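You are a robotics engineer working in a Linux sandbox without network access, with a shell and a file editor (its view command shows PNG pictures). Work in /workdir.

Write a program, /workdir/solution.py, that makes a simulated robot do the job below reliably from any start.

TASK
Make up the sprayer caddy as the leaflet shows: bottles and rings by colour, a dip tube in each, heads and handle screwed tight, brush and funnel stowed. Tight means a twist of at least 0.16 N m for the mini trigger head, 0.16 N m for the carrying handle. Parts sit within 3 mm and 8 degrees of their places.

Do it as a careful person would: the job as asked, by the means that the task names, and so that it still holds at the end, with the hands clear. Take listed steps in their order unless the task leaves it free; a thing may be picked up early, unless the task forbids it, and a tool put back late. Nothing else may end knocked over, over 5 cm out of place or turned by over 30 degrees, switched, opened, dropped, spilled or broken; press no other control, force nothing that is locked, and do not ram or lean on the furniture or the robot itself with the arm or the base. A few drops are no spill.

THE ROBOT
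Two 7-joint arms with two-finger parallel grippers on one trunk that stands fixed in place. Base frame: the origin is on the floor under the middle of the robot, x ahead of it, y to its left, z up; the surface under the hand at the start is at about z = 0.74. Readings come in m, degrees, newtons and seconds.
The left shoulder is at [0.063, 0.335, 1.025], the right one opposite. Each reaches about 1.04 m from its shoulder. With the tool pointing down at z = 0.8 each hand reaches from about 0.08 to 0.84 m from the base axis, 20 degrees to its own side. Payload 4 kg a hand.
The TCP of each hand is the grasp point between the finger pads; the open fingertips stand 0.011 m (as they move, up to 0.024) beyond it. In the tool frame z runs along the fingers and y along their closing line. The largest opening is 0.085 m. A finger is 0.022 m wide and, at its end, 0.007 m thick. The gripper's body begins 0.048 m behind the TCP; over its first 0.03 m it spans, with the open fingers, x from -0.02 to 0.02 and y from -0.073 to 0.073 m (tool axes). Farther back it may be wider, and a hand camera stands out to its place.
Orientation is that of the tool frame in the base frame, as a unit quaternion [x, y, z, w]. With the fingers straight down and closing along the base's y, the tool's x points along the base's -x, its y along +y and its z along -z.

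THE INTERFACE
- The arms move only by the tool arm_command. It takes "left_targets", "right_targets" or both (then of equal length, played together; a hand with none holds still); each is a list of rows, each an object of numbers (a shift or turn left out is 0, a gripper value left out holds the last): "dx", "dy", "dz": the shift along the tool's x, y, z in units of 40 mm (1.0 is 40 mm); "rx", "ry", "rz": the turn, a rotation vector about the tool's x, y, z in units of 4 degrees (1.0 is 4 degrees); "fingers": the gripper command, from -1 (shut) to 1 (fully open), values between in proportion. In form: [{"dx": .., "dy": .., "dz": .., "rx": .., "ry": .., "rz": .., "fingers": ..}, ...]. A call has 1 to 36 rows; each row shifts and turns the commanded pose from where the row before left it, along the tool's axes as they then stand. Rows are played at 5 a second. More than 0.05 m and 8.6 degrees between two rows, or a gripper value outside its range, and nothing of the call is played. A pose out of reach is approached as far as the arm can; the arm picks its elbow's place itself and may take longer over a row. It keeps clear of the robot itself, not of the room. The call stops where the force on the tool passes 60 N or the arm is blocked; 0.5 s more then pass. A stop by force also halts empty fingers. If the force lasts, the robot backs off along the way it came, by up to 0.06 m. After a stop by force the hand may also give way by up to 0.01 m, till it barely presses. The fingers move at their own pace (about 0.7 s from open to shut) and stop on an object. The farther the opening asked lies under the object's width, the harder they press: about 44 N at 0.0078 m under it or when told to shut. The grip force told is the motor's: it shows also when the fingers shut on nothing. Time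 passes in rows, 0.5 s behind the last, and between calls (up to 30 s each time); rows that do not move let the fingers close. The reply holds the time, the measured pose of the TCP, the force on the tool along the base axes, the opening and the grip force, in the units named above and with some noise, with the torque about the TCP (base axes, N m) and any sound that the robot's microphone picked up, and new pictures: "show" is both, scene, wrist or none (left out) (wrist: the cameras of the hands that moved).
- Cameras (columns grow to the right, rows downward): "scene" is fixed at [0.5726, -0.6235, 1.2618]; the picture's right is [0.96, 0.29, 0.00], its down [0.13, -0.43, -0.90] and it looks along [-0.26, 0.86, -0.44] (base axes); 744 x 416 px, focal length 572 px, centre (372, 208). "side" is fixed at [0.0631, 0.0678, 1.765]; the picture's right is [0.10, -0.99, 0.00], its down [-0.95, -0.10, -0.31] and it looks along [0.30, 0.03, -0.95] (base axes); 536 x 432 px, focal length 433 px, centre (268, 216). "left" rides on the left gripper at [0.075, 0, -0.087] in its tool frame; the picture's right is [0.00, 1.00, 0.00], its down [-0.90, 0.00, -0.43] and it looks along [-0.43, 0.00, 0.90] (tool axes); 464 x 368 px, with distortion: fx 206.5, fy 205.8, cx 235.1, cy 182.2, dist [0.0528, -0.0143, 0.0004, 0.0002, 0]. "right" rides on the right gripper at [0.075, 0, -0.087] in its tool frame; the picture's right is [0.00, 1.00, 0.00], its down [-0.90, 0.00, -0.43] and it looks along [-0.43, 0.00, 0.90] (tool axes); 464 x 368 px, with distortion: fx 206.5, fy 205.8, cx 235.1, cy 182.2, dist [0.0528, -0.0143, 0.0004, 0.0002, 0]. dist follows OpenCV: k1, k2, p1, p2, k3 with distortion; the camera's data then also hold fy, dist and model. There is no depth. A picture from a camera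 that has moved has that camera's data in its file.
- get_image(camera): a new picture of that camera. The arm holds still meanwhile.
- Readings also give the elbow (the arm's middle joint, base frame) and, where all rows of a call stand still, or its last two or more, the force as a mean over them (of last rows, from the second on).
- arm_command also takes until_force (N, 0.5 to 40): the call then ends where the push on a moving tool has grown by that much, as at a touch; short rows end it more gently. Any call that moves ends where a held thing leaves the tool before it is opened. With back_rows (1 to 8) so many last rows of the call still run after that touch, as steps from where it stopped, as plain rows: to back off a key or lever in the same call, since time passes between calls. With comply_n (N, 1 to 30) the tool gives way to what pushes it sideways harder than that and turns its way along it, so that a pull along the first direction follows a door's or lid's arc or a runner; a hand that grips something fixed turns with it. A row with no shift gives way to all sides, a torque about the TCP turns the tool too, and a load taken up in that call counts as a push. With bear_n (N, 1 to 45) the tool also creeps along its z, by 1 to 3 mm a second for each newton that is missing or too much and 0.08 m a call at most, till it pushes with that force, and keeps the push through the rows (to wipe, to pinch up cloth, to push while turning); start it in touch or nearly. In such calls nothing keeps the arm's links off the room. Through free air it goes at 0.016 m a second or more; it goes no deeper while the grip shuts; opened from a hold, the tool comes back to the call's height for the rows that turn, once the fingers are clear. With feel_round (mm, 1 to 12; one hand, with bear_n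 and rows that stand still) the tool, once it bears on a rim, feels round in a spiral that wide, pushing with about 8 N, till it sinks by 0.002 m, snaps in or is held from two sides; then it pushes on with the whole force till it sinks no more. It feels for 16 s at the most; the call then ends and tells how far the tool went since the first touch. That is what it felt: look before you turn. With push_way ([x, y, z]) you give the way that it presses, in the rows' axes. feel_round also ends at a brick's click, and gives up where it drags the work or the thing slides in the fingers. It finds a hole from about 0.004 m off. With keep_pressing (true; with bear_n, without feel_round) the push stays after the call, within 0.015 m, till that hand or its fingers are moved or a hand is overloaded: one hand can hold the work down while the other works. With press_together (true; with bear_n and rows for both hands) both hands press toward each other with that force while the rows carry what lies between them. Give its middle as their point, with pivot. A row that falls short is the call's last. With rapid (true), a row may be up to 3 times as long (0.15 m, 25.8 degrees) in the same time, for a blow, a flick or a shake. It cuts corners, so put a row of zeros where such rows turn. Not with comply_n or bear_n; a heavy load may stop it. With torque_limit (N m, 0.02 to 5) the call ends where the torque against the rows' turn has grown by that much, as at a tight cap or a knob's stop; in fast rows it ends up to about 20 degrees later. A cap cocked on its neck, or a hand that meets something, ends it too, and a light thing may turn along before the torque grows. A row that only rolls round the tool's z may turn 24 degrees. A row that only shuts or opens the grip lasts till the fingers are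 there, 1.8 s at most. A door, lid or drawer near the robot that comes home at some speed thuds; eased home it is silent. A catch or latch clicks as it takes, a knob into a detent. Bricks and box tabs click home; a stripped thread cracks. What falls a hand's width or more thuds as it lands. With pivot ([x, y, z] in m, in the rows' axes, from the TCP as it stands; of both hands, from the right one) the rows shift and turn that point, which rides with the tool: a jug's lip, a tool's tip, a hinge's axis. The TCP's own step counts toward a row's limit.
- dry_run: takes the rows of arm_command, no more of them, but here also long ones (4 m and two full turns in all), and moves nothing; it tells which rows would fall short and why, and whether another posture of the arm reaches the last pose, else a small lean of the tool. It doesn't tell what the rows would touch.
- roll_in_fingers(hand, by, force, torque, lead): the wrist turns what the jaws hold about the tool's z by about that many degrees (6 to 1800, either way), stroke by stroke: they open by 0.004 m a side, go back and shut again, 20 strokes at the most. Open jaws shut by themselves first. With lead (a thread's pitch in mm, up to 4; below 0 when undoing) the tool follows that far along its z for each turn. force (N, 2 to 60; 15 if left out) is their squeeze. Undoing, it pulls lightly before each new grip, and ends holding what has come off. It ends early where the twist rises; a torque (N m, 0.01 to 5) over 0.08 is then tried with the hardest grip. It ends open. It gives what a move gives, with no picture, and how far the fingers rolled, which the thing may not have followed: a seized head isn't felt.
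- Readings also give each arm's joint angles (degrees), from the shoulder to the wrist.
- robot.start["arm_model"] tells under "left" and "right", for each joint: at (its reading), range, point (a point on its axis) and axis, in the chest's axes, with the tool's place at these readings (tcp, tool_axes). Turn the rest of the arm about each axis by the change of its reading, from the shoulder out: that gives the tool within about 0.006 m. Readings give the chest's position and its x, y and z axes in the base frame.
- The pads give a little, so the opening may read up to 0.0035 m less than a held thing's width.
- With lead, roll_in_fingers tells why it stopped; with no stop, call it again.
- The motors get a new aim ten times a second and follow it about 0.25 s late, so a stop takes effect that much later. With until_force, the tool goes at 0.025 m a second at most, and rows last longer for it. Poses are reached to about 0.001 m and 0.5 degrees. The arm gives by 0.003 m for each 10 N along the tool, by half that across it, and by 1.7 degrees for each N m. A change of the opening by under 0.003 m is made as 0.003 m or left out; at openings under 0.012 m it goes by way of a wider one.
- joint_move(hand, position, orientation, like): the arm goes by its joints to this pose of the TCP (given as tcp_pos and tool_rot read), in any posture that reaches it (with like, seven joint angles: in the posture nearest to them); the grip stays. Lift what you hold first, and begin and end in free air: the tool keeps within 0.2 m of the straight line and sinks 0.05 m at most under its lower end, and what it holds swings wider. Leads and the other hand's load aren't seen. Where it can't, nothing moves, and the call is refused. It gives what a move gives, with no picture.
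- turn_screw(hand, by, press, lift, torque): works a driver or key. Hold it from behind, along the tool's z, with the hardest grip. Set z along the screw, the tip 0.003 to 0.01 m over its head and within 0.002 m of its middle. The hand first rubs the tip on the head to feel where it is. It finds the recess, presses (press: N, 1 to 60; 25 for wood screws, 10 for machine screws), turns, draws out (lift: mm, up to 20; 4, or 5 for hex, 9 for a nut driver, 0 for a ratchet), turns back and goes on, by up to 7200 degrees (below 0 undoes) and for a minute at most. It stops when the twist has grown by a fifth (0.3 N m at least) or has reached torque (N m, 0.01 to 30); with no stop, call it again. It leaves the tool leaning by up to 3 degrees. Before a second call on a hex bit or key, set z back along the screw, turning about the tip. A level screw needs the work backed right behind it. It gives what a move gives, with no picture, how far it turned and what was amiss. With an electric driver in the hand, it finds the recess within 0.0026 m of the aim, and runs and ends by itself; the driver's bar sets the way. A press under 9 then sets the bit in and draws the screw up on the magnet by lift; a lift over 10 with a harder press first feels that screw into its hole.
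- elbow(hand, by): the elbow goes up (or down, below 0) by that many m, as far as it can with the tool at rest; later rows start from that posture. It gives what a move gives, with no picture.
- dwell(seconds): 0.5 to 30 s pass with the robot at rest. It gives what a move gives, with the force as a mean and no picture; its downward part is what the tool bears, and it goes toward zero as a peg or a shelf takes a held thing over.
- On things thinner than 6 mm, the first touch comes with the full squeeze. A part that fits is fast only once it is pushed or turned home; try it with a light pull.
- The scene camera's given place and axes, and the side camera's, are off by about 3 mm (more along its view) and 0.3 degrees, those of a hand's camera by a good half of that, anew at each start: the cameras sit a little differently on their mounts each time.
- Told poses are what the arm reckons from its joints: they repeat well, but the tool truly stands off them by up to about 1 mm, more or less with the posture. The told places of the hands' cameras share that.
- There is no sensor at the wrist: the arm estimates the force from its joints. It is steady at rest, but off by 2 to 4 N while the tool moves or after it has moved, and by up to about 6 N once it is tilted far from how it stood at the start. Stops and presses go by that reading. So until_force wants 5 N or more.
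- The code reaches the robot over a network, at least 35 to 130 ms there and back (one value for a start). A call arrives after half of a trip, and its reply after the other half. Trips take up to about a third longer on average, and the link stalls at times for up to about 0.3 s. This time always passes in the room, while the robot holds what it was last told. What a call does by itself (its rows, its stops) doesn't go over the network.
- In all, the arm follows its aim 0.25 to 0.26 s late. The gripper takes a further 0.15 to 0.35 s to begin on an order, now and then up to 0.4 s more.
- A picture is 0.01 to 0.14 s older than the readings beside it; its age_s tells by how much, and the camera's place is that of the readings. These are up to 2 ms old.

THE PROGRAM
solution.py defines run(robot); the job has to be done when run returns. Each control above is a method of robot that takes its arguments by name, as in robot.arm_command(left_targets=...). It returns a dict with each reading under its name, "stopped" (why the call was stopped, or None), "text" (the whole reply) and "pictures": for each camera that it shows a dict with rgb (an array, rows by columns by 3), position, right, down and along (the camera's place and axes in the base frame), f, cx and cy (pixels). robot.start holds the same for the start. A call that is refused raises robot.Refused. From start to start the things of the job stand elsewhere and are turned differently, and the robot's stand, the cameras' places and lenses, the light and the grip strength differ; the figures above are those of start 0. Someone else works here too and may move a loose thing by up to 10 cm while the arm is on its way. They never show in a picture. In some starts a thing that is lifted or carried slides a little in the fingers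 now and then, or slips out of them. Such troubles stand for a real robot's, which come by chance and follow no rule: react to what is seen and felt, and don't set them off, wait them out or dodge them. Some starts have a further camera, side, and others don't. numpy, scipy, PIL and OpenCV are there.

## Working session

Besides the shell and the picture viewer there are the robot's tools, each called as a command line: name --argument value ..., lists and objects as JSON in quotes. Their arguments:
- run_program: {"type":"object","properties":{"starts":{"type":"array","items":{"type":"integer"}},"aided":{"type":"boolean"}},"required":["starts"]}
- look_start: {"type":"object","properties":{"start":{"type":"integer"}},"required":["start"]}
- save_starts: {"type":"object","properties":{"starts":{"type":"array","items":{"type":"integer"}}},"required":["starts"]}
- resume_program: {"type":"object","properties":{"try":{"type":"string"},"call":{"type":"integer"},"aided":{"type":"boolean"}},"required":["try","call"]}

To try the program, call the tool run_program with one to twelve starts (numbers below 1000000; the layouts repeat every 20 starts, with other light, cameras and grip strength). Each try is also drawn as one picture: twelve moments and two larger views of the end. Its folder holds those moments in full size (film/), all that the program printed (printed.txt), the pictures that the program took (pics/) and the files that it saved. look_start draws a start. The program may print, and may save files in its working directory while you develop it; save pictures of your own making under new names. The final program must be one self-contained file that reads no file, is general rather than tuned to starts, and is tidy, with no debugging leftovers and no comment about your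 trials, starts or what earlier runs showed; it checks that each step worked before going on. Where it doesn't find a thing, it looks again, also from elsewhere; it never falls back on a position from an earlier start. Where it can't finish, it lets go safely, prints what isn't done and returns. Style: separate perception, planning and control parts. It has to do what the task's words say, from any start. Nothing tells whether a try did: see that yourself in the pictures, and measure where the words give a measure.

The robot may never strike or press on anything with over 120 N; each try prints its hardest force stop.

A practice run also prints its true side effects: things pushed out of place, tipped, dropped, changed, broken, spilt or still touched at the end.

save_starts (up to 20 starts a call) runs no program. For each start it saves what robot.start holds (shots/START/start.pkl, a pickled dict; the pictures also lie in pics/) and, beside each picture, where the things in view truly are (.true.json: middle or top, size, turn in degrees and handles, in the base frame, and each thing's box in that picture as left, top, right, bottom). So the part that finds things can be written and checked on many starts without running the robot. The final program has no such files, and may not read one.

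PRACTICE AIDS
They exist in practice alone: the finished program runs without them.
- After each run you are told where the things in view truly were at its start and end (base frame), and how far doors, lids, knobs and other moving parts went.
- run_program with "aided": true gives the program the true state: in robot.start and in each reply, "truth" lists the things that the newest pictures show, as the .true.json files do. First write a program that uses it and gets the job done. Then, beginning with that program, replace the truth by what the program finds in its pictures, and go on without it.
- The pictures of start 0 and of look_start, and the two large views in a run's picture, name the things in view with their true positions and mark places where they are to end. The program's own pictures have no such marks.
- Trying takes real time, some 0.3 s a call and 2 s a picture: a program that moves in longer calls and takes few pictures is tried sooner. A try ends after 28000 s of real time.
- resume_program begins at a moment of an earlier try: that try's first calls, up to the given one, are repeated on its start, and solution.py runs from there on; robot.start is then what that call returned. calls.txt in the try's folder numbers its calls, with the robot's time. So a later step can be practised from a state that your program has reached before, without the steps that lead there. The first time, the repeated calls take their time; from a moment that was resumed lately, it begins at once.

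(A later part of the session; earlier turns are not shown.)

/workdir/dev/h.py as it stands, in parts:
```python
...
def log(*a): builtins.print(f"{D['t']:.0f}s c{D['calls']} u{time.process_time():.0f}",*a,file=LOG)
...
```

run_program --starts '[0,1,2,3,4,5,6,7,8,9]' --aided true

```text
start 0: the program ran to its end; ended at 1797 s after 1037 calls; force stops 0; side effects: none; picture: runs/025_start0/film.png
truly, at the start (base frame, m): sprayer caddy middle [0.434, 0.188, 0.765], turned -93.0 degrees; blue square bottle middle [0.281, 0.458, 0.79], turned 3.0 degrees; blue neck ring middle [0.299, 0.25, 0.744], turned 65.0 degrees; dip tube middle [0.505, -0.152, 0.799], turned 85.0 degrees; red square bottle middle [0.335, 0.344, 0.79], turned -74.0 degrees; red neck ring middle [0.246, 0.369, 0.744], turned 121.0 degrees; dip tube middle [0.469, -0.149, 0.799], turned 85.0 degrees; yellow square bottle middle [0.456, 0.36, 0.79], turned -153.0 degrees; yellow neck ring middle [0.251, 0.103, 0.744], turned 88.0 degrees; dip tube middle [0.433, -0.146, 0.799], turned 85.0 degrees; green square bottle middle [0.358, 0.409, 0.79], turned 90.0 degrees; green neck ring middle [0.249, 0.161, 0.744], turned 91.0 degrees; dip tube middle [0.397, -0.143, 0.799], turned 85.0 degrees; neck brush middle [0.357, -0.14, 0.798], turned 85.0 degrees; mini funnel middle [0.307, -0.136, 0.78], turned 85.0 degrees; mini trigger head middle [0.484, 0.002, 0.758], turned 165.0 degrees
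truly, at the end (base frame, m): sprayer caddy middle [0.435, 0.192, 0.765], turned -95.0 degrees; blue square bottle middle [0.489, 0.237, 0.796], turned -8.0 degrees; blue neck ring middle [0.489, 0.236, 0.828], turned 81.0 degrees; dip tube middle [0.49, 0.236, 0.812], turned 103.0 degrees; red square bottle middle [0.605, -0.03, 0.79], turned -100.0 degrees; red neck ring middle [0.605, -0.029, 0.822], turned 83.0 degrees; dip tube middle [0.605, -0.03, 0.806], turned 110.0 degrees; yellow square bottle middle [0.39, 0.246, 0.796], turned 172.0 degrees; yellow neck ring middle [0.39, 0.247, 0.828], turned 74.0 degrees; dip tube middle [0.39, 0.247, 0.812], turned 107.0 degrees; green square bottle middle [0.381, 0.147, 0.796], turned 83.0 degrees; green neck ring middle [0.381, 0.147, 0.828], turned 65.0 degrees; dip tube middle [0.381, 0.147, 0.812], turned 119.0 degrees; neck brush middle [0.501, 0.186, 0.796], turned 90.0 degrees; mini funnel middle [0.445, 0.38, 0.772], turned 174.0 degrees; mini trigger head middle [0.391, 0.143, 0.858], turned 160.0 degrees
1387s Not where it was: handle.
1657s Trouble: the funnel does not go in.
1665s Trouble: no free route for the left hand.
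1669s Trouble: no free route for the left hand.
1675s Trouble: no free route for the left hand.
1681s Trouble: no free route for the left hand.
1687s Trouble: no free route for the left hand.
1692s Trouble: no free route for the left hand.
1698s Trouble: no free route for the left hand.
1704s Trouble: no free route for the left hand.
1708s Trouble: no free route for the left hand.
1712s Trouble: no free route for the left hand.
1715s Trouble: no free route for the left hand.
1797s Not done: head at the red pocket, funnel. 
sim 1797 cpu 149 real 2872 calls 1037 mem 166

start 1: the program ran to its end; ended at 1552 s after 867 calls; force stops 0; side effects: none; picture: runs/025_start1/film.png
truly, at the start (base frame, m): sprayer caddy middle [0.535, 0.205, 0.765], turned -66.0 degrees; blue square bottle middle [0.407, 0.527, 0.79], turned -144.0 degrees; blue neck ring middle [0.362, 0.214, 0.744], turned 90.0 degrees; dip tube middle [0.595, -0.113, 0.799], turned 91.0 degrees; red square bottle middle [0.412, 0.404, 0.79], turned -36.0 degrees; red neck ring middle [0.322, 0.347, 0.744], turned 127.0 degrees; dip tube middle [0.559, -0.113, 0.799], turned 91.0 degrees; yellow square bottle middle [0.551, 0.377, 0.79], turned -96.0 degrees; yellow neck ring middle [0.379, 0.137, 0.744], turned 1.0 degrees; dip tube middle [0.523, -0.114, 0.799], turned 91.0 degrees; green square bottle middle [0.53, 0.461, 0.79], turned 33.0 degrees; green neck ring middle [0.34, 0.286, 0.744], turned -32.0 degrees; dip tube middle [0.487, -0.114, 0.799], turned 91.0 degrees; neck brush middle [0.447, -0.115, 0.798], turned 91.0 degrees; mini funnel middle [0.397, -0.115, 0.78], turned 91.0 degrees; mini trigger head middle [0.536, -0.004, 0.753], turned -53.0 degrees
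truly, at the end (base frame, m): sprayer caddy middle [0.538, 0.209, 0.765], turned -70.0 degrees; blue square bottle middle [0.569, 0.273, 0.796], turned -163.0 degrees; blue neck ring middle [0.569, 0.273, 0.828], turned 103.0 degrees; dip tube middle [0.568, 0.273, 0.812], turned 121.0 degrees; red square bottle middle [0.602, 0.179, 0.796], turned -73.0 degrees; red neck ring middle [0.603, 0.178, 0.828], turned 107.0 degrees; dip tube middle [0.603, 0.178, 0.812], turned 87.0 degrees; yellow square bottle middle [0.474, 0.239, 0.796], turned -163.0 degrees; yellow neck ring middle [0.474, 0.239, 0.828], turned 11.0 degrees; dip tube middle [0.475, 0.24, 0.812], turned 122.0 degrees; green square bottle middle [0.508, 0.145, 0.796], turned 18.0 degrees; green neck ring middle [0.508, 0.144, 0.828], turned -45.0 degrees; dip tube middle [0.508, 0.145, 0.812], turned 104.0 degrees; neck brush middle [0.601, 0.231, 0.796], turned 112.0 degrees; mini funnel middle [0.478, 0.187, 0.778], turned 128.0 degrees; mini trigger head middle [0.6, 0.169, 0.858], turned 76.0 degrees
194s Not where it was: red bottle.
773s Trouble: no free route for the right hand.
990s Not where it was: head.
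1552s The caddy is made up. 
sim 1552 cpu 106 real 2476 calls 867 mem 167

start 2: the program ran to its end; ended at 1504 s after 843 calls; force stops 0; side effects: none; picture: runs/025_start2/film.png
truly, at the start (base frame, m): sprayer caddy middle [0.566, 0.142, 0.765], turned -79.0 degrees; blue square bottle middle [0.4, 0.456, 0.79], turned 164.0 degrees; blue neck ring middle [0.391, 0.126, 0.744], turned -143.0 degrees; dip tube middle [0.631, -0.158, 0.799], turned 88.0 degrees; red square bottle middle [0.41, 0.189, 0.79], turned 13.0 degrees; red neck ring middle [0.368, 0.352, 0.744], turned 9.0 degrees; dip tube middle [0.595, -0.156, 0.799], turned 88.0 degrees; yellow square bottle middle [0.507, 0.294, 0.79], turned -71.0 degrees; yellow neck ring middle [0.34, 0.062, 0.744], turned -150.0 degrees; dip tube middle [0.559, -0.155, 0.799], turned 88.0 degrees; green square bottle middle [0.491, 0.405, 0.79], turned 136.0 degrees; green neck ring middle [0.34, 0.19, 0.744], turned -21.0 degrees; dip tube middle [0.523, -0.154, 0.799], turned 88.0 degrees; neck brush middle [0.483, -0.153, 0.798], turned 88.0 degrees; mini funnel middle [0.395, -0.143, 0.772], turned -2.0 degrees; mini trigger head middle [0.62, -0.037, 0.761], turned -113.0 degrees
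truly, at the end (base frame, m): sprayer caddy middle [0.574, 0.149, 0.765], turned -89.0 degrees; blue square bottle middle [0.623, 0.199, 0.796], turned 178.0 degrees; blue neck ring middle [0.623, 0.2, 0.828], turned -143.0 degrees; dip tube middle [0.623, 0.199, 0.812], turned 104.0 degrees; red square bottle middle [0.624, 0.099, 0.796], turned -2.0 degrees; red neck ring middle [0.624, 0.099, 0.828], turned -40.0 degrees; dip tube middle [0.624, 0.099, 0.812], turned 117.0 degrees; yellow square bottle middle [0.523, 0.198, 0.796], turned -91.0 degrees; yellow neck ring middle [0.523, 0.197, 0.828], turned -130.0 degrees; dip tube middle [0.523, 0.198, 0.812], turned 82.0 degrees; green square bottle middle [0.525, 0.098, 0.796], turned 91.0 degrees; green neck ring middle [0.525, 0.097, 0.828], turned -55.0 degrees; dip tube middle [0.525, 0.098, 0.812], turned 101.0 degrees; neck brush middle [0.64, 0.149, 0.796], turned 117.0 degrees; mini funnel middle [0.51, 0.149, 0.778], turned 40.0 degrees; mini trigger head middle [0.614, 0.194, 0.859], turned 30.0 degrees
265s Not where it was: funnel.
1504s The caddy is made up. 
sim 1504 cpu 91 real 2530 calls 843 mem 167

start 3: the program ran to its end; ended at 1581 s after 872 calls; force stops 0; side effects: none; picture: runs/025_start3/film.png
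truly, at the start (base frame, m): sprayer caddy middle [0.525, 0.15, 0.765], turned -90.0 degrees; blue square bottle middle [0.379, 0.448, 0.79], turned -163.0 degrees; blue neck ring middle [0.334, 0.164, 0.744], turned -132.0 degrees; dip tube middle [0.597, -0.115, 0.799], turned 93.0 degrees; red square bottle middle [0.432, 0.345, 0.79], turned -41.0 degrees; red neck ring middle [0.364, 0.309, 0.744], turned -98.0 degrees; dip tube middle [0.561, -0.117, 0.799], turned 93.0 degrees; yellow square bottle middle [0.577, 0.319, 0.79], turned 59.0 degrees; yellow neck ring middle [0.319, 0.101, 0.744], turned 50.0 degrees; dip tube middle [0.525, -0.118, 0.799], turned 93.0 degrees; green square bottle middle [0.527, 0.403, 0.79], turned 39.0 degrees; green neck ring middle [0.421, 0.277, 0.744], turned -74.0 degrees; dip tube middle [0.489, -0.12, 0.799], turned 93.0 degrees; neck brush middle [0.449, -0.122, 0.798], turned 93.0 degrees; mini funnel middle [0.368, -0.1, 0.774], turned 167.0 degrees; mini trigger head middle [0.65, -0.02, 0.752], turned 47.0 degrees
truly, at the end (base frame, m): sprayer caddy middle [0.533, 0.155, 0.765], turned -98.0 degrees; blue square bottle middle [0.59, 0.197, 0.796], turned 170.0 degrees; blue neck ring middle [0.589, 0.197, 0.828], turned -124.0 degrees; dip tube middle [0.589, 0.197, 0.812], turned 95.0 degrees; red square bottle middle [0.575, 0.098, 0.796], turned -100.0 degrees; red neck ring middle [0.576, 0.098, 0.828], turned -130.0 degrees; yellow square bottle middle [0.49, 0.211, 0.796], turned -9.0 degrees; yellow neck ring middle [0.49, 0.211, 0.828], turned 17.0 degrees; dip tube middle [0.491, 0.21, 0.812], turned 102.0 degrees; green square bottle middle [0.476, 0.112, 0.796], turned -10.0 degrees; green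 neck ring middle [0.476, 0.112, 0.828], turned -105.0 degrees; dip tube middle [0.477, 0.113, 0.812], turned 148.0 degrees; neck brush middle [0.598, 0.145, 0.796], turned 139.0 degrees; mini funnel middle [0.47, 0.164, 0.778], turned 5.0 degrees; mini trigger head middle [0.58, 0.193, 0.859], turned 20.0 degrees; mini trigger head middle [0.499, 0.207, 0.858], turned 153.0 degrees
1581s The caddy is made up. 
sim 1581 cpu 94 real 2657 calls 872 mem 168

start 4: the program ran to its end; ended at 1670 s after 944 calls; force stops 0; side effects: none; picture: runs/025_start4/film.png
truly, at the start (base frame, m): sprayer caddy middle [0.552, 0.173, 0.765], turned 89.0 degrees; blue square bottle middle [0.425, 0.491, 0.79], turned -106.0 degrees; blue neck ring middle [0.316, 0.135, 0.744], turned -168.0 degrees; dip tube middle [0.66, -0.09, 0.799], turned 93.0 degrees; red square bottle middle [0.357, 0.236, 0.79], turned -179.0 degrees; red neck ring middle [0.331, 0.348, 0.744], turned -17.0 degrees; dip tube middle [0.624, -0.092, 0.799], turned 93.0 degrees; yellow square bottle middle [0.551, 0.315, 0.79], turned -62.0 degrees; yellow neck ring middle [0.418, 0.087, 0.744], turned -91.0 degrees; dip tube middle [0.588, -0.094, 0.799], turned 93.0 degrees; green square bottle middle [0.435, 0.305, 0.79], turned 164.0 degrees; green neck ring middle [0.399, 0.395, 0.744], turned 67.0 degrees; dip tube middle [0.552, -0.096, 0.799], turned 93.0 degrees; neck brush middle [0.512, -0.099, 0.798], turned 93.0 degrees; mini funnel middle [0.462, -0.102, 0.78], turned 93.0 degrees; mini trigger head middle [0.649, 0.021, 0.752], turned 86.0 degrees
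truly, at the end (base frame, m): sprayer caddy middle [0.554, 0.177, 0.765], turned 82.0 degrees; blue square bottle middle [0.497, 0.134, 0.796], turned 170.0 degrees; blue neck ring middle [0.498, 0.135, 0.828], turned 169.0 degrees; dip tube middle [0.498, 0.135, 0.812], turned 98.0 degrees; red square bottle middle [0.511, 0.233, 0.796], turned 170.0 degrees; red neck ring middle [0.511, 0.233, 0.828], turned -37.0 degrees; dip tube middle [0.511, 0.233, 0.812], turned 108.0 degrees; yellow square bottle middle [0.596, 0.12, 0.796], turned -99.0 degrees; yellow neck ring middle [0.596, 0.12, 0.828], turned -78.0 degrees; dip tube middle [0.596, 0.121, 0.812], turned 110.0 degrees; green square bottle middle [0.61, 0.219, 0.796], turned 170.0 degrees; green neck ring middle [0.61, 0.22, 0.828], turned 41.0 degrees; dip tube middle [0.611, 0.219, 0.812], turned 114.0 degrees; neck brush middle [0.488, 0.186, 0.796], turned 125.0 degrees; mini funnel middle [0.617, 0.167, 0.778], turned 113.0 degrees; mini trigger head middle [0.505, 0.241, 0.858], turned -51.0 degrees
1670s The caddy is made up. 
sim 1670 cpu 102 real 2797 calls 944 mem 168

start 5: the program ran to its end; ended at 1885 s after 1098 calls; force stops 0; side effects: none; picture: runs/025_start5/film.png
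truly, at the start (base frame, m): sprayer caddy middle [0.538, 0.087, 0.765], turned -91.0 degrees; blue square bottle middle [0.454, 0.432, 0.79], turned 125.0 degrees; blue neck ring middle [0.41, 0.159, 0.744], turned 76.0 degrees; dip tube middle [0.61, -0.195, 0.799], turned 90.0 degrees; red square bottle middle [0.433, 0.268, 0.79], turned -62.0 degrees; red neck ring middle [0.483, 0.335, 0.744], turned 93.0 degrees; dip tube middle [0.574, -0.195, 0.799], turned 90.0 degrees; yellow square bottle middle [0.51, 0.224, 0.79], turned -113.0 degrees; yellow neck ring middle [0.393, 0.078, 0.744], turned 62.0 degrees; dip tube middle [0.538, -0.195, 0.799], turned 90.0 degrees; green square bottle middle [0.534, 0.404, 0.79], turned -50.0 degrees; green neck ring middle [0.337, 0.228, 0.744], turned 165.0 degrees; dip tube middle [0.502, -0.195, 0.799], turned 90.0 degrees; neck brush middle [0.462, -0.195, 0.798], turned 90.0 degrees; mini funnel middle [0.358, -0.232, 0.772], turned 94.0 degrees; mini trigger head middle [0.63, -0.101, 0.752], turned -171.0 degrees
truly, at the end (base frame, m): sprayer caddy middle [0.558, 0.097, 0.765], turned -108.0 degrees; blue square bottle middle [0.621, 0.129, 0.796], turned 70.0 degrees; blue neck ring middle [0.62, 0.129, 0.828], turned 70.0 degrees; dip tube middle [0.62, 0.128, 0.812], turned 44.0 degrees; red square bottle middle [0.59, 0.033, 0.796], turned -110.0 degrees; red neck ring middle [0.59, 0.034, 0.828], turned 47.0 degrees; dip tube middle [0.59, 0.033, 0.812], turned 98.0 degrees; yellow square bottle middle [0.525, 0.159, 0.796], turned -109.0 degrees; yellow neck ring middle [0.525, 0.159, 0.828], turned 69.0 degrees; dip tube middle [0.525, 0.159, 0.812], turned 48.0 degrees; green square bottle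 middle [0.495, 0.064, 0.796], turned -108.0 degrees; green neck ring middle [0.495, 0.063, 0.828], turned 127.0 degrees; dip tube middle [0.495, 0.064, 0.812], turned 61.0 degrees; neck brush middle [0.621, 0.075, 0.796], turned 110.0 degrees; mini funnel middle [0.497, 0.117, 0.778], turned 130.0 degrees; mini trigger head middle [0.589, 0.023, 0.859], turned 85.0 degrees
1393s Trouble: the handle has tipped in the fingers.
1428s Not where it was: handle.
1549s Trouble: the handle does not go in.
1602s Trouble: the handle does not go in.
1885s The caddy is made up. 
sim 1885 cpu 111 real 3034 calls 1098 mem 166

start 6: the program ran to its end; ended at 1619 s after 934 calls; force stops 0; side effects: none; picture: runs/025_start6/film.png
truly, at the start (base frame, m): sprayer caddy middle [0.475, 0.1, 0.765], turned -90.0 degrees; blue square bottle middle [0.33, 0.39, 0.79], turned 85.0 degrees; blue neck ring middle [0.268, 0.126, 0.744], turned -78.0 degrees; dip tube middle [0.57, -0.202, 0.799], turned 89.0 degrees; red square bottle middle [0.408, 0.299, 0.79], turned 140.0 degrees; red neck ring middle [0.272, 0.291, 0.744], turned -74.0 degrees; dip tube middle [0.534, -0.202, 0.799], turned 89.0 degrees; yellow square bottle middle [0.516, 0.235, 0.79], turned 120.0 degrees; yellow neck ring middle [0.34, 0.113, 0.744], turned 106.0 degrees; dip tube middle [0.498, -0.201, 0.799], turned 89.0 degrees; green square bottle middle [0.442, 0.396, 0.79], turned 36.0 degrees; green neck ring middle [0.333, 0.236, 0.744], turned 101.0 degrees; dip tube middle [0.462, -0.2, 0.799], turned 89.0 degrees; neck brush middle [0.422, -0.2, 0.798], turned 89.0 degrees; mini funnel middle [0.357, -0.154, 0.772], turned 11.0 degrees; mini trigger head middle [0.502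, -0.031, 0.756], turned 161.0 degrees
truly, at the end (base frame, m): sprayer caddy middle [0.474, 0.099, 0.765], turned -97.0 degrees; blue square bottle middle [0.53, 0.143, 0.796], turned 81.0 degrees; blue neck ring middle [0.53, 0.144, 0.828], turned -95.0 degrees; dip tube middle [0.53, 0.144, 0.812], turned 139.0 degrees; red square bottle middle [0.518, 0.044, 0.796], turned 81.0 degrees; red neck ring middle [0.518, 0.044, 0.828], turned -115.0 degrees; dip tube middle [0.518, 0.044, 0.812], turned 171.0 degrees; yellow square bottle middle [0.431, 0.155, 0.796], turned 81.0 degrees; yellow neck ring middle [0.431, 0.156, 0.828], turned 100.0 degrees; dip tube middle [0.431, 0.156, 0.812], turned 106.0 degrees; green square bottle middle [0.419, 0.056, 0.796], turned -8.0 degrees; green neck ring middle [0.419, 0.056, 0.828], turned 76.0 degrees; dip tube middle [0.419, 0.056, 0.812], turned 110.0 degrees; neck brush middle [0.54, 0.092, 0.796], turned 97.0 degrees; mini funnel middle [0.361, -0.157, 0.772], turned 12.0 degrees; mini trigger head middle [0.417, 0.046, 0.859], turned 82.0 degrees
335s Not where it was: head.
462s Not where it was: head.
1140s Not where it was: funnel.
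1480s Trouble: no free route for the right hand.
1493s Trouble: no free route for the right hand.
1502s Trouble: no free route for the right hand.
1506s Trouble: no free route for the right hand.
1510s Trouble: no free route for the right hand.
1514s Trouble: no free route for the right hand.
1519s Trouble: no free route for the right hand.
1619s Not done: funnel. 
sim 1619 cpu 142 real 2648 calls 934 mem 166

start 7: the program ran to its end; ended at 2199 s after 1204 calls; force stops 0; side effects: none; picture: runs/025_start7/film.png
truly, at the start (base frame, m): sprayer caddy middle [0.565, 0.143, 0.765], turned -110.0 degrees; blue square bottle middle [0.471, 0.411, 0.79], turned -144.0 degrees; blue neck ring middle [0.349, 0.148, 0.744], turned -94.0 degrees; dip tube middle [0.584, -0.208, 0.799], turned 89.0 degrees; red square bottle middle [0.425, 0.311, 0.79], turned 88.0 degrees; red neck ring middle [0.382, 0.232, 0.744], turned 4.0 degrees; dip tube middle [0.548, -0.208, 0.799], turned 89.0 degrees; yellow square bottle middle [0.506, 0.307, 0.79], turned 34.0 degrees; yellow neck ring middle [0.399, 0.059, 0.744], turned 34.0 degrees; dip tube middle [0.512, -0.207, 0.799], turned 89.0 degrees; green square bottle middle [0.542, 0.434, 0.79], turned 17.0 degrees; green neck ring middle [0.407, 0.126, 0.744], turned 169.0 degrees; dip tube middle [0.476, -0.207, 0.799], turned 89.0 degrees; neck brush middle [0.436, -0.207, 0.798], turned 89.0 degrees; mini funnel middle [0.389, -0.163, 0.772], turned -103.0 degrees; mini trigger head middle [0.63, -0.028, 0.756], turned 180.0 degrees
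truly, at the end (base frame, m): sprayer caddy middle [0.574, 0.146, 0.765], turned -117.0 degrees; blue square bottle middle [0.641, 0.167, 0.796], turned 150.0 degrees; blue neck ring middle [0.641, 0.167, 0.828], turned -78.0 degrees; dip tube middle [0.551, 0.213, 0.812], turned -30.0 degrees; red square bottle middle [0.595, 0.078, 0.796], turned 60.0 degrees; red neck ring middle [0.595, 0.078, 0.828], turned -43.0 degrees; dip tube middle [0.641, 0.168, 0.812], turned 102.0 degrees; yellow square bottle middle [0.552, 0.213, 0.796], turned -28.0 degrees; yellow neck ring middle [0.551, 0.213, 0.828], turned 54.0 degrees; dip tube middle [0.595, 0.079, 0.812], turned 19.0 degrees; green square bottle middle [0.506, 0.124, 0.796], turned -29.0 degrees; green neck ring middle [0.507, 0.125, 0.828], turned 142.0 degrees; dip tube middle [0.507, 0.125, 0.812], turned 24.0 degrees; neck brush middle [0.632, 0.115, 0.796], turned 109.0 degrees; mini funnel middle [0.517, 0.175, 0.778], turned -72.0 degrees; mini trigger head middle [0.56, 0.219, 0.859], turned -147.0 degrees
519s Trouble: the left hand was held up on its way.
804s Trouble: the head at the green pocket does not go in.
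1515s Trouble: the right hand did not get hold of the handle.
1560s Trouble: the right hand did not get hold of the handle.
1611s Trouble: the right hand did not get hold of the handle.
1654s Trouble: the right hand did not get hold of the handle.
1695s Not where it was: handle.
1737s Not where it was: handle.
1778s Not where it was: handle.
1828s Trouble: the right hand did not get hold of the handle.
1869s Not where it was: handle.
2198s The caddy is made up. 
sim 2198 cpu 136 real 3390 calls 1204 mem 167

start 8: the program ran to its end; ended at 1900 s after 1171 calls; force stops 0; side effects: none; picture: runs/025_start8/film.png
truly, at the start (base frame, m): sprayer caddy middle [0.551, 0.098, 0.765], turned -149.0 degrees; blue square bottle middle [0.339, 0.358, 0.79], turned 120.0 degrees; blue neck ring middle [0.37, 0.115, 0.744], turned 108.0 degrees; dip tube middle [0.61, -0.195, 0.799], turned 90.0 degrees; red square bottle middle [0.489, 0.319, 0.79], turned -97.0 degrees; red neck ring middle [0.365, 0.285, 0.744], turned 121.0 degrees; dip tube middle [0.574, -0.195, 0.799], turned 90.0 degrees; yellow square bottle middle [0.496, 0.259, 0.79], turned 92.0 degrees; yellow neck ring middle [0.327, 0.056, 0.744], turned 94.0 degrees; dip tube middle [0.538, -0.195, 0.799], turned 90.0 degrees; green square bottle middle [0.463, 0.411, 0.79], turned 153.0 degrees; green neck ring middle [0.314, 0.21, 0.744], turned -77.0 degrees; dip tube middle [0.502, -0.195, 0.799], turned 90.0 degrees; neck brush middle [0.462, -0.195, 0.798], turned 90.0 degrees; mini funnel middle [0.412, -0.195, 0.78], turned 90.0 degrees; mini trigger head middle [0.666, -0.078, 0.752], turned -114.0 degrees
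truly, at the end (base frame, m): sprayer caddy middle [0.579, 0.136, 0.765], turned -158.0 degrees; blue square bottle middle [0.645, 0.108, 0.796], turned 111.0 degrees; blue neck ring middle [0.645, 0.109, 0.828], turned 4.0 degrees; dip tube middle [0.645, 0.108, 0.812], turned 99.0 degrees; red square bottle middle [0.551, 0.071, 0.796], turned -158.0 degrees; red neck ring middle [0.55, 0.072, 0.828], turned 67.0 degrees; dip tube middle [0.551, 0.072, 0.812], turned 91.0 degrees; yellow square bottle middle [0.607, 0.201, 0.796], turned 111.0 degrees; yellow neck ring middle [0.606, 0.202, 0.828], turned 109.0 degrees; dip tube middle [0.607, 0.201, 0.812], turned 26.0 degrees; green square bottle middle [0.514, 0.164, 0.796], turned 111.0 degrees; green neck ring middle [0.514, 0.164, 0.828], turned -104.0 degrees; dip tube middle [0.515, 0.163, 0.812], turned 107.0 degrees; neck brush middle [0.604, 0.075, 0.796], turned -27.0 degrees; mini funnel middle [0.488, -0.012, 0.753], turned 63.0 degrees; mini trigger head middle [0.495, -0.046, 0.758], turned 151.0 degrees
1385s Trouble: no way to get hold of the head at the red pocket.
1397s Trouble: no way to get hold of the head at the red pocket.
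1423s Not where it was: handle.
1441s Not where it was: handle.
1692s Trouble: the left hand met something on its way.
1707s Trouble: the left hand met something on its way.
1723s Trouble: the left hand met something on its way.
1741s Trouble: the left hand met something on its way.
1758s Trouble: the left hand met something on its way.
1774s Trouble: the left hand met something on its way.
1792s Trouble: the left hand met something on its way.
1807s Trouble: the left hand met something on its way.
1813s Trouble: the funnel slipped out of the left hand.
1900s Not done: head at the red pocket, funnel. 
sim 1900 cpu 118 real 3016 calls 1171 mem 189

start 9: the program ran to its end; ended at 2095 s after 1342 calls; force stops 0; side effects: cd bottle blue on the floor; picture: runs/025_start9/film.png
truly, at the start (base frame, m): sprayer caddy middle [0.475, 0.1, 0.765], turned -90.0 degrees; blue square bottle middle [0.394, 0.321, 0.79], turned 71.0 degrees; blue neck ring middle [0.317, 0.143, 0.744], turned -61.0 degrees; dip tube middle [0.557, -0.211, 0.799], turned 91.0 degrees; red square bottle middle [0.393, 0.24, 0.79], turned 155.0 degrees; red neck ring middle [0.319, 0.327, 0.744], turned 129.0 degrees; dip tube middle [0.521, -0.211, 0.799], turned 91.0 degrees; yellow square bottle middle [0.477, 0.287, 0.79], turned 19.0 degrees; yellow neck ring middle [0.284, -0.005, 0.744], turned -99.0 degrees; dip tube middle [0.485, -0.212, 0.799], turned 91.0 degrees; green square bottle middle [0.358, 0.393, 0.79], turned 10.0 degrees; green neck ring middle [0.232, 0.123, 0.744], turned -33.0 degrees; dip tube middle [0.449, -0.212, 0.799], turned 91.0 degrees; neck brush middle [0.409, -0.213, 0.798], turned 91.0 degrees; mini funnel middle [0.32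, -0.186, 0.772], turned -24.0 degrees; mini trigger head middle [0.576, -0.04, 0.752], turned 115.0 degrees
truly, at the end (base frame, m): sprayer caddy middle [0.494, 0.111, 0.765], turned -105.0 degrees; blue square bottle middle [0.609, 0.112, 0.021], turned 143.0 degrees; blue neck ring middle [0.317, 0.143, 0.744], turned -61.0 degrees; dip tube middle [0.557, -0.211, 0.799], turned 91.0 degrees; red square bottle middle [0.529, 0.049, 0.796], turned 162.0 degrees; red neck ring middle [0.529, 0.049, 0.828], turned 67.0 degrees; dip tube middle [0.53, 0.05, 0.812], turned 97.0 degrees; yellow square bottle middle [0.459, 0.172, 0.796], turned -18.0 degrees; yellow neck ring middle [0.458, 0.172, 0.828], turned -76.0 degrees; dip tube middle [0.459, 0.172, 0.812], turned 35.0 degrees; green square bottle middle [0.432, 0.075, 0.796], turned -16.0 degrees; green neck ring middle [0.433, 0.075, 0.828], turned -72.0 degrees; dip tube middle [0.432, 0.075, 0.812], turned 102.0 degrees; neck brush middle [0.558, 0.094, 0.796], turned 105.0 degrees; mini funnel middle [0.433, 0.128, 0.778], turned 29.0 degrees; mini trigger head middle [0.466, 0.179, 0.859], turned -136.0 degrees
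266s Trouble: the blue bottle slipped out of the left hand.
378s Trouble: no way to take and fit the bottle at the blue pocket.
442s Trouble: no way to take and fit the bottle at the blue pocket.
504s Trouble: no way to take and fit the bottle at the blue pocket.
569s Trouble: no way to take and fit the bottle at the blue pocket.
634s Trouble: no way to take and fit the bottle at the blue pocket.
696s Trouble: no way to take and fit the bottle at the blue pocket.
754s Trouble: no way to take and fit the bottle at the blue pocket.
1194s Trouble: the head is not in the hand as it should be.
1198s Trouble: the head slipped out of the right hand.
1735s Trouble: the handle does not go in.
1776s Trouble: the handle does not go in.
1850s Not where it was: caddy.
2095s Not done: bottle at the blue pocket, ring at the blue pocket, tube at the blue pocket, head at the blue pocket. 
sim 2095 cpu 179 real 3321 calls 1342 mem 177
```

```bash
cd /workdir && cat > dev/sum.sh <<'EOF'
#!/bin/bash
# sum.sh RUN FROM TO [width]: main events between two sim times
awk -v a=${2:-0} -v b=${3:-99999} '{t=$1+0} t>=a && t<=b' /workdir/runs/$1/log.txt | grep -v '    \. ' | grep -v '   \. ' | grep -E "${5:-PRINT|TAKE|FIT|DONE| in:|HUNT|SETDOWN|HANDOVER|PUTAWAY|RETIGHT| load|inspect| tight|offered|search|False|Error|REFUSED}" | cut -c1-${4:-170}
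EOF
chmod +x dev/sum.sh; dev/sum.sh 025_start0 0 1800 130 "PRINT|TAKE|DONE| in:|HUNT|SETDOWN|HANDOVER|PUTAWAY|RETIGHT| tight|inspect.*False" | awk '$1+0>600'
```

```text
601s c373 u60 DONE tube at the red pocket
601s c373 u61 TAKE tube left tilt 0 w12 at [ 0.5054 -0.1521  0.862 ] cost 0.38 open 0.026 rise 0.096 0.0015
642s c396 u62  in: tube True calls 2 d[ 0.  -0.2  0.2] r[-0.  -0.1 -0.1] seat [0.4868 0.2326 0.7626]
648s c401 u63 DONE tube at the blue pocket
648s c401 u64 TAKE head left tilt 12 w27 at [ 0.4688 -0.0186  0.7834] cost 0.04 open 0.041 rise 0.016 0.0015
672s c417 u65 HANDOVER head right [0.5224 0.0076 1.006 ] 0.19
721s c446 u67  in: head True calls 2 d[ 0.5 -0.1  1.1] r[ 0.   0.1 -0.1] seat [0.381  0.1429 0.842 ]
803s c481 u68  tight head from 104 turned 752 spin 73
809s c486 u68 DONE head at the green pocket
809s c486 u68 TAKE head left tilt 0 w18 at [ 0.3898 -0.0077  0.8044] cost 0.18 open 0.032 rise 0.020 0.0015
862s c516 u70  in: head True calls 8 d[-0.3 -0.   1.4] r[-0.   0.2 -0.1] seat [0.3887 0.2409 0.842 ]
950s c557 u71  tight head from -89 turned 751 spin -120
956s c562 u71 DONE head at the yellow pocket
956s c562 u71 TAKE head right tilt 25 w27 at [ 0.2731 -0.0144  0.7814] cost 0.35 open 0.041 rise 0.016 0.0015
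975s c571 u77 PRINT Trouble: no free route for the right hand.
993s c583 u78 TAKE head right tilt 24 w27 at [ 0.2745 -0.0141  0.7815] cost 0.31 open 0.041 rise 0.016 0.0015
1013s c596 u79 HANDOVER head left [0.4571 0.0114 0.9914] 0.17
1061s c622 u81  in: head True calls 2 d[0.  0.1 2.3] r[ 0.2 -0.4 -0. ] seat [0.4884 0.2333 0.842 ]
1150s c663 u82  tight head from -60 turned 754 spin -94
1156s c668 u82 DONE head at the blue pocket
1156s c668 u82 TAKE head right tilt 0 w18 at [ 0.3311 -0.0271  0.8044] cost 0.05 open 0.032 rise 0.020 0.0015
1240s c728 u84  in: head False calls 39 d[1.  0.2 6.2] r[-0.1  0.2  0.1] seat [0.4804 0.1376 0.842 ]
1242s c729 u84 PRINT Trouble: the head at the red pocket does not go in.
1302s c780 u85  in: head False calls 39 d[ 1.5  1.2 30.8] r[ 0.  -0.2  0. ] seat [0.4807 0.1361 0.842 ]
1303s c781 u85 PRINT Trouble: the head at the red pocket does not go in.
1305s c783 u85 PUTAWAY head
1305s c783 u85 SETDOWN head right tilt 6 w18 at [ 0.5575 -0.0001  0.7957] cost 0.01 open 0.032 rise 0.015
1311s c787 u85 PRINT Trouble: the right hand was held up on its way.
1314s c789 u85 PUTAWAY head
1314s c789 u85 SETDOWN head right tilt 6 w18 at [ 0.6325 -0.0451  0.7957] cost 0.01 open 0.032 rise 0.015
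1320s c793 u85 PRINT Trouble: the right hand was held up on its way.
1322s c795 u85 PUTAWAY head
1322s c795 u85 SETDOWN head right tilt 6 w18 at [ 0.5535 -0.0052  0.7957] cost 0.02 open 0.032 rise 0.015
1328s c799 u85 PRINT Trouble: the right hand was held up on its way.
1330s c801 u85 PUTAWAY head
1335s c802 u91 PRINT Trouble: no free route for the right hand.
1339s c804 u91 PUTAWAY head
1339s c804 u93 PRINT Trouble: no free route for the right hand.
1344s c806 u93 PUTAWAY head
1367s c819 u95 HUNT head None 0
1367s c819 u96 TAKE handle left tilt 3 w14 at [0.5543 0.4092 0.7747] cost 0.06 open 0.028 rise 0.016 0.0015
1387s c830 u97 PRINT Not where it was: handle.
1387s c830 u98 TAKE handle left tilt 15 w14 at [0.5525 0.4057 0.7741] cost 0.04 open 0.028 rise 0.016 0.0015
1405s c843 u99 HANDOVER handle right [0.4964 0.0873 0.9641] 0.24
1462s c871 u100  in: handle True calls 2 d[-0.3 -0.7  1. ] r[-0.1  0.1  0.2] seat [0.4323 0.1901 0.7815]
1587s c921 u102  tight handle from -75 turned 1080 spin -75
1592s c926 u102 DONE handle
1592s c926 u104 TAKE funnel left tilt 2 w5 at [ 0.3218 -0.1226  0.8291] cost 0.33 open 0.019 rise 0.032 0.0015
1653s c965 u107  in: funnel False calls 15 d[-0.1 -0.3 20.1] r[-0.1  0.2  0.1] seat [0.3709 0.1925 0.756 ]
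1657s c966 u107 PRINT Trouble: the funnel does not go in.
1659s c968 u109 SETDOWN funnel left tilt 72 w5 at [0.3312 0.3487 0.7687] cost 1.37 open 0.019 rise 0.015
1665s c969 u113 PRINT Trouble: no free route for the left hand.
1669s c971 u115 SETDOWN funnel left tilt 72 w5 at [0.3312 0.3487 0.7687] cost 1.67 open 0.019 rise 0.015
1669s c971 u117 PRINT Trouble: no free route for the left hand.
1675s c973 u119 SETDOWN funnel left tilt 72 w5 at [0.3312 0.3487 0.7687] cost 1.97 open 0.019 rise 0.015
1675s c973 u121 PRINT Trouble: no free route for the left hand.
1681s c975 u123 SETDOWN funnel left tilt 72 w5 at [0.3312 0.3487 0.7687] cost 2.27 open 0.019 rise 0.015
1681s c975 u125 PRINT Trouble: no free route for the left hand.
1687s c977 u126 SETDOWN funnel left tilt 72 w5 at [0.3312 0.3487 0.7687] cost 2.57 open 0.019 rise 0.015
1687s c977 u128 PRINT Trouble: no free route for the left hand.
1692s c979 u130 SETDOWN funnel left tilt 72 w5 at [0.3312 0.3487 0.7687] cost 2.87 open 0.019 rise 0.015
1692s c979 u132 PRINT Trouble: no free route for the left hand.
1698s c981 u134 SETDOWN funnel left tilt 72 w5 at [0.3312 0.3487 0.7687] cost 3.17 open 0.019 rise 0.015
1698s c981 u136 PRINT Trouble: no free route for the left hand.
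1704s c983 u136 PUTAWAY funnel
1704s c983 u136 SETDOWN funnel left tilt 72 w5 at [0.3312 0.3487 0.7687] cost 3.47 open 0.019 rise 0.015
1704s c983 u138 PRINT Trouble: no free route for the left hand.
1708s c985 u138 PUTAWAY funnel
1708s c985 u138 SETDOWN funnel left tilt 72 w5 at [0.3312 0.3487 0.7687] cost 3.77 open 0.019 rise 0.015
1708s c985 u140 PRINT Trouble: no free route for the left hand.
1712s c987 u140 PUTAWAY funnel
1712s c987 u140 SETDOWN funnel left tilt 72 w5 at [0.3312 0.3487 0.7687] cost 4.07 open 0.019 rise 0.015
1712s c987 u141 PRINT Trouble: no free route for the left hand.
1715s c989 u141 PUTAWAY funnel
1715s c989 u141 SETDOWN funnel left tilt 72 w5 at [0.3312 0.3487 0.7687] cost 4.37 open 0.019 rise 0.015
1715s c989 u143 PRINT Trouble: no free route for the left hand.
1719s c991 u143 PUTAWAY funnel
1749s c1007 u144 HUNT funnel None 0
1749s c1007 u148 TAKE brush left tilt 0 w15 at [ 0.3558 -0.1425  0.8525] cost 0.14 open 0.029 rise 0.032 0.0015
1788s c1031 u149  in: brush True calls 2 d[-0.2  0.2  0.2] r[ 0.2 -0.1 -0.1] seat [0.5012 0.1835 0.758 ]
1793s c1036 u149 DONE brush
1797s c1037 u149 PRINT Not done: head at the red pocket, funnel.
```

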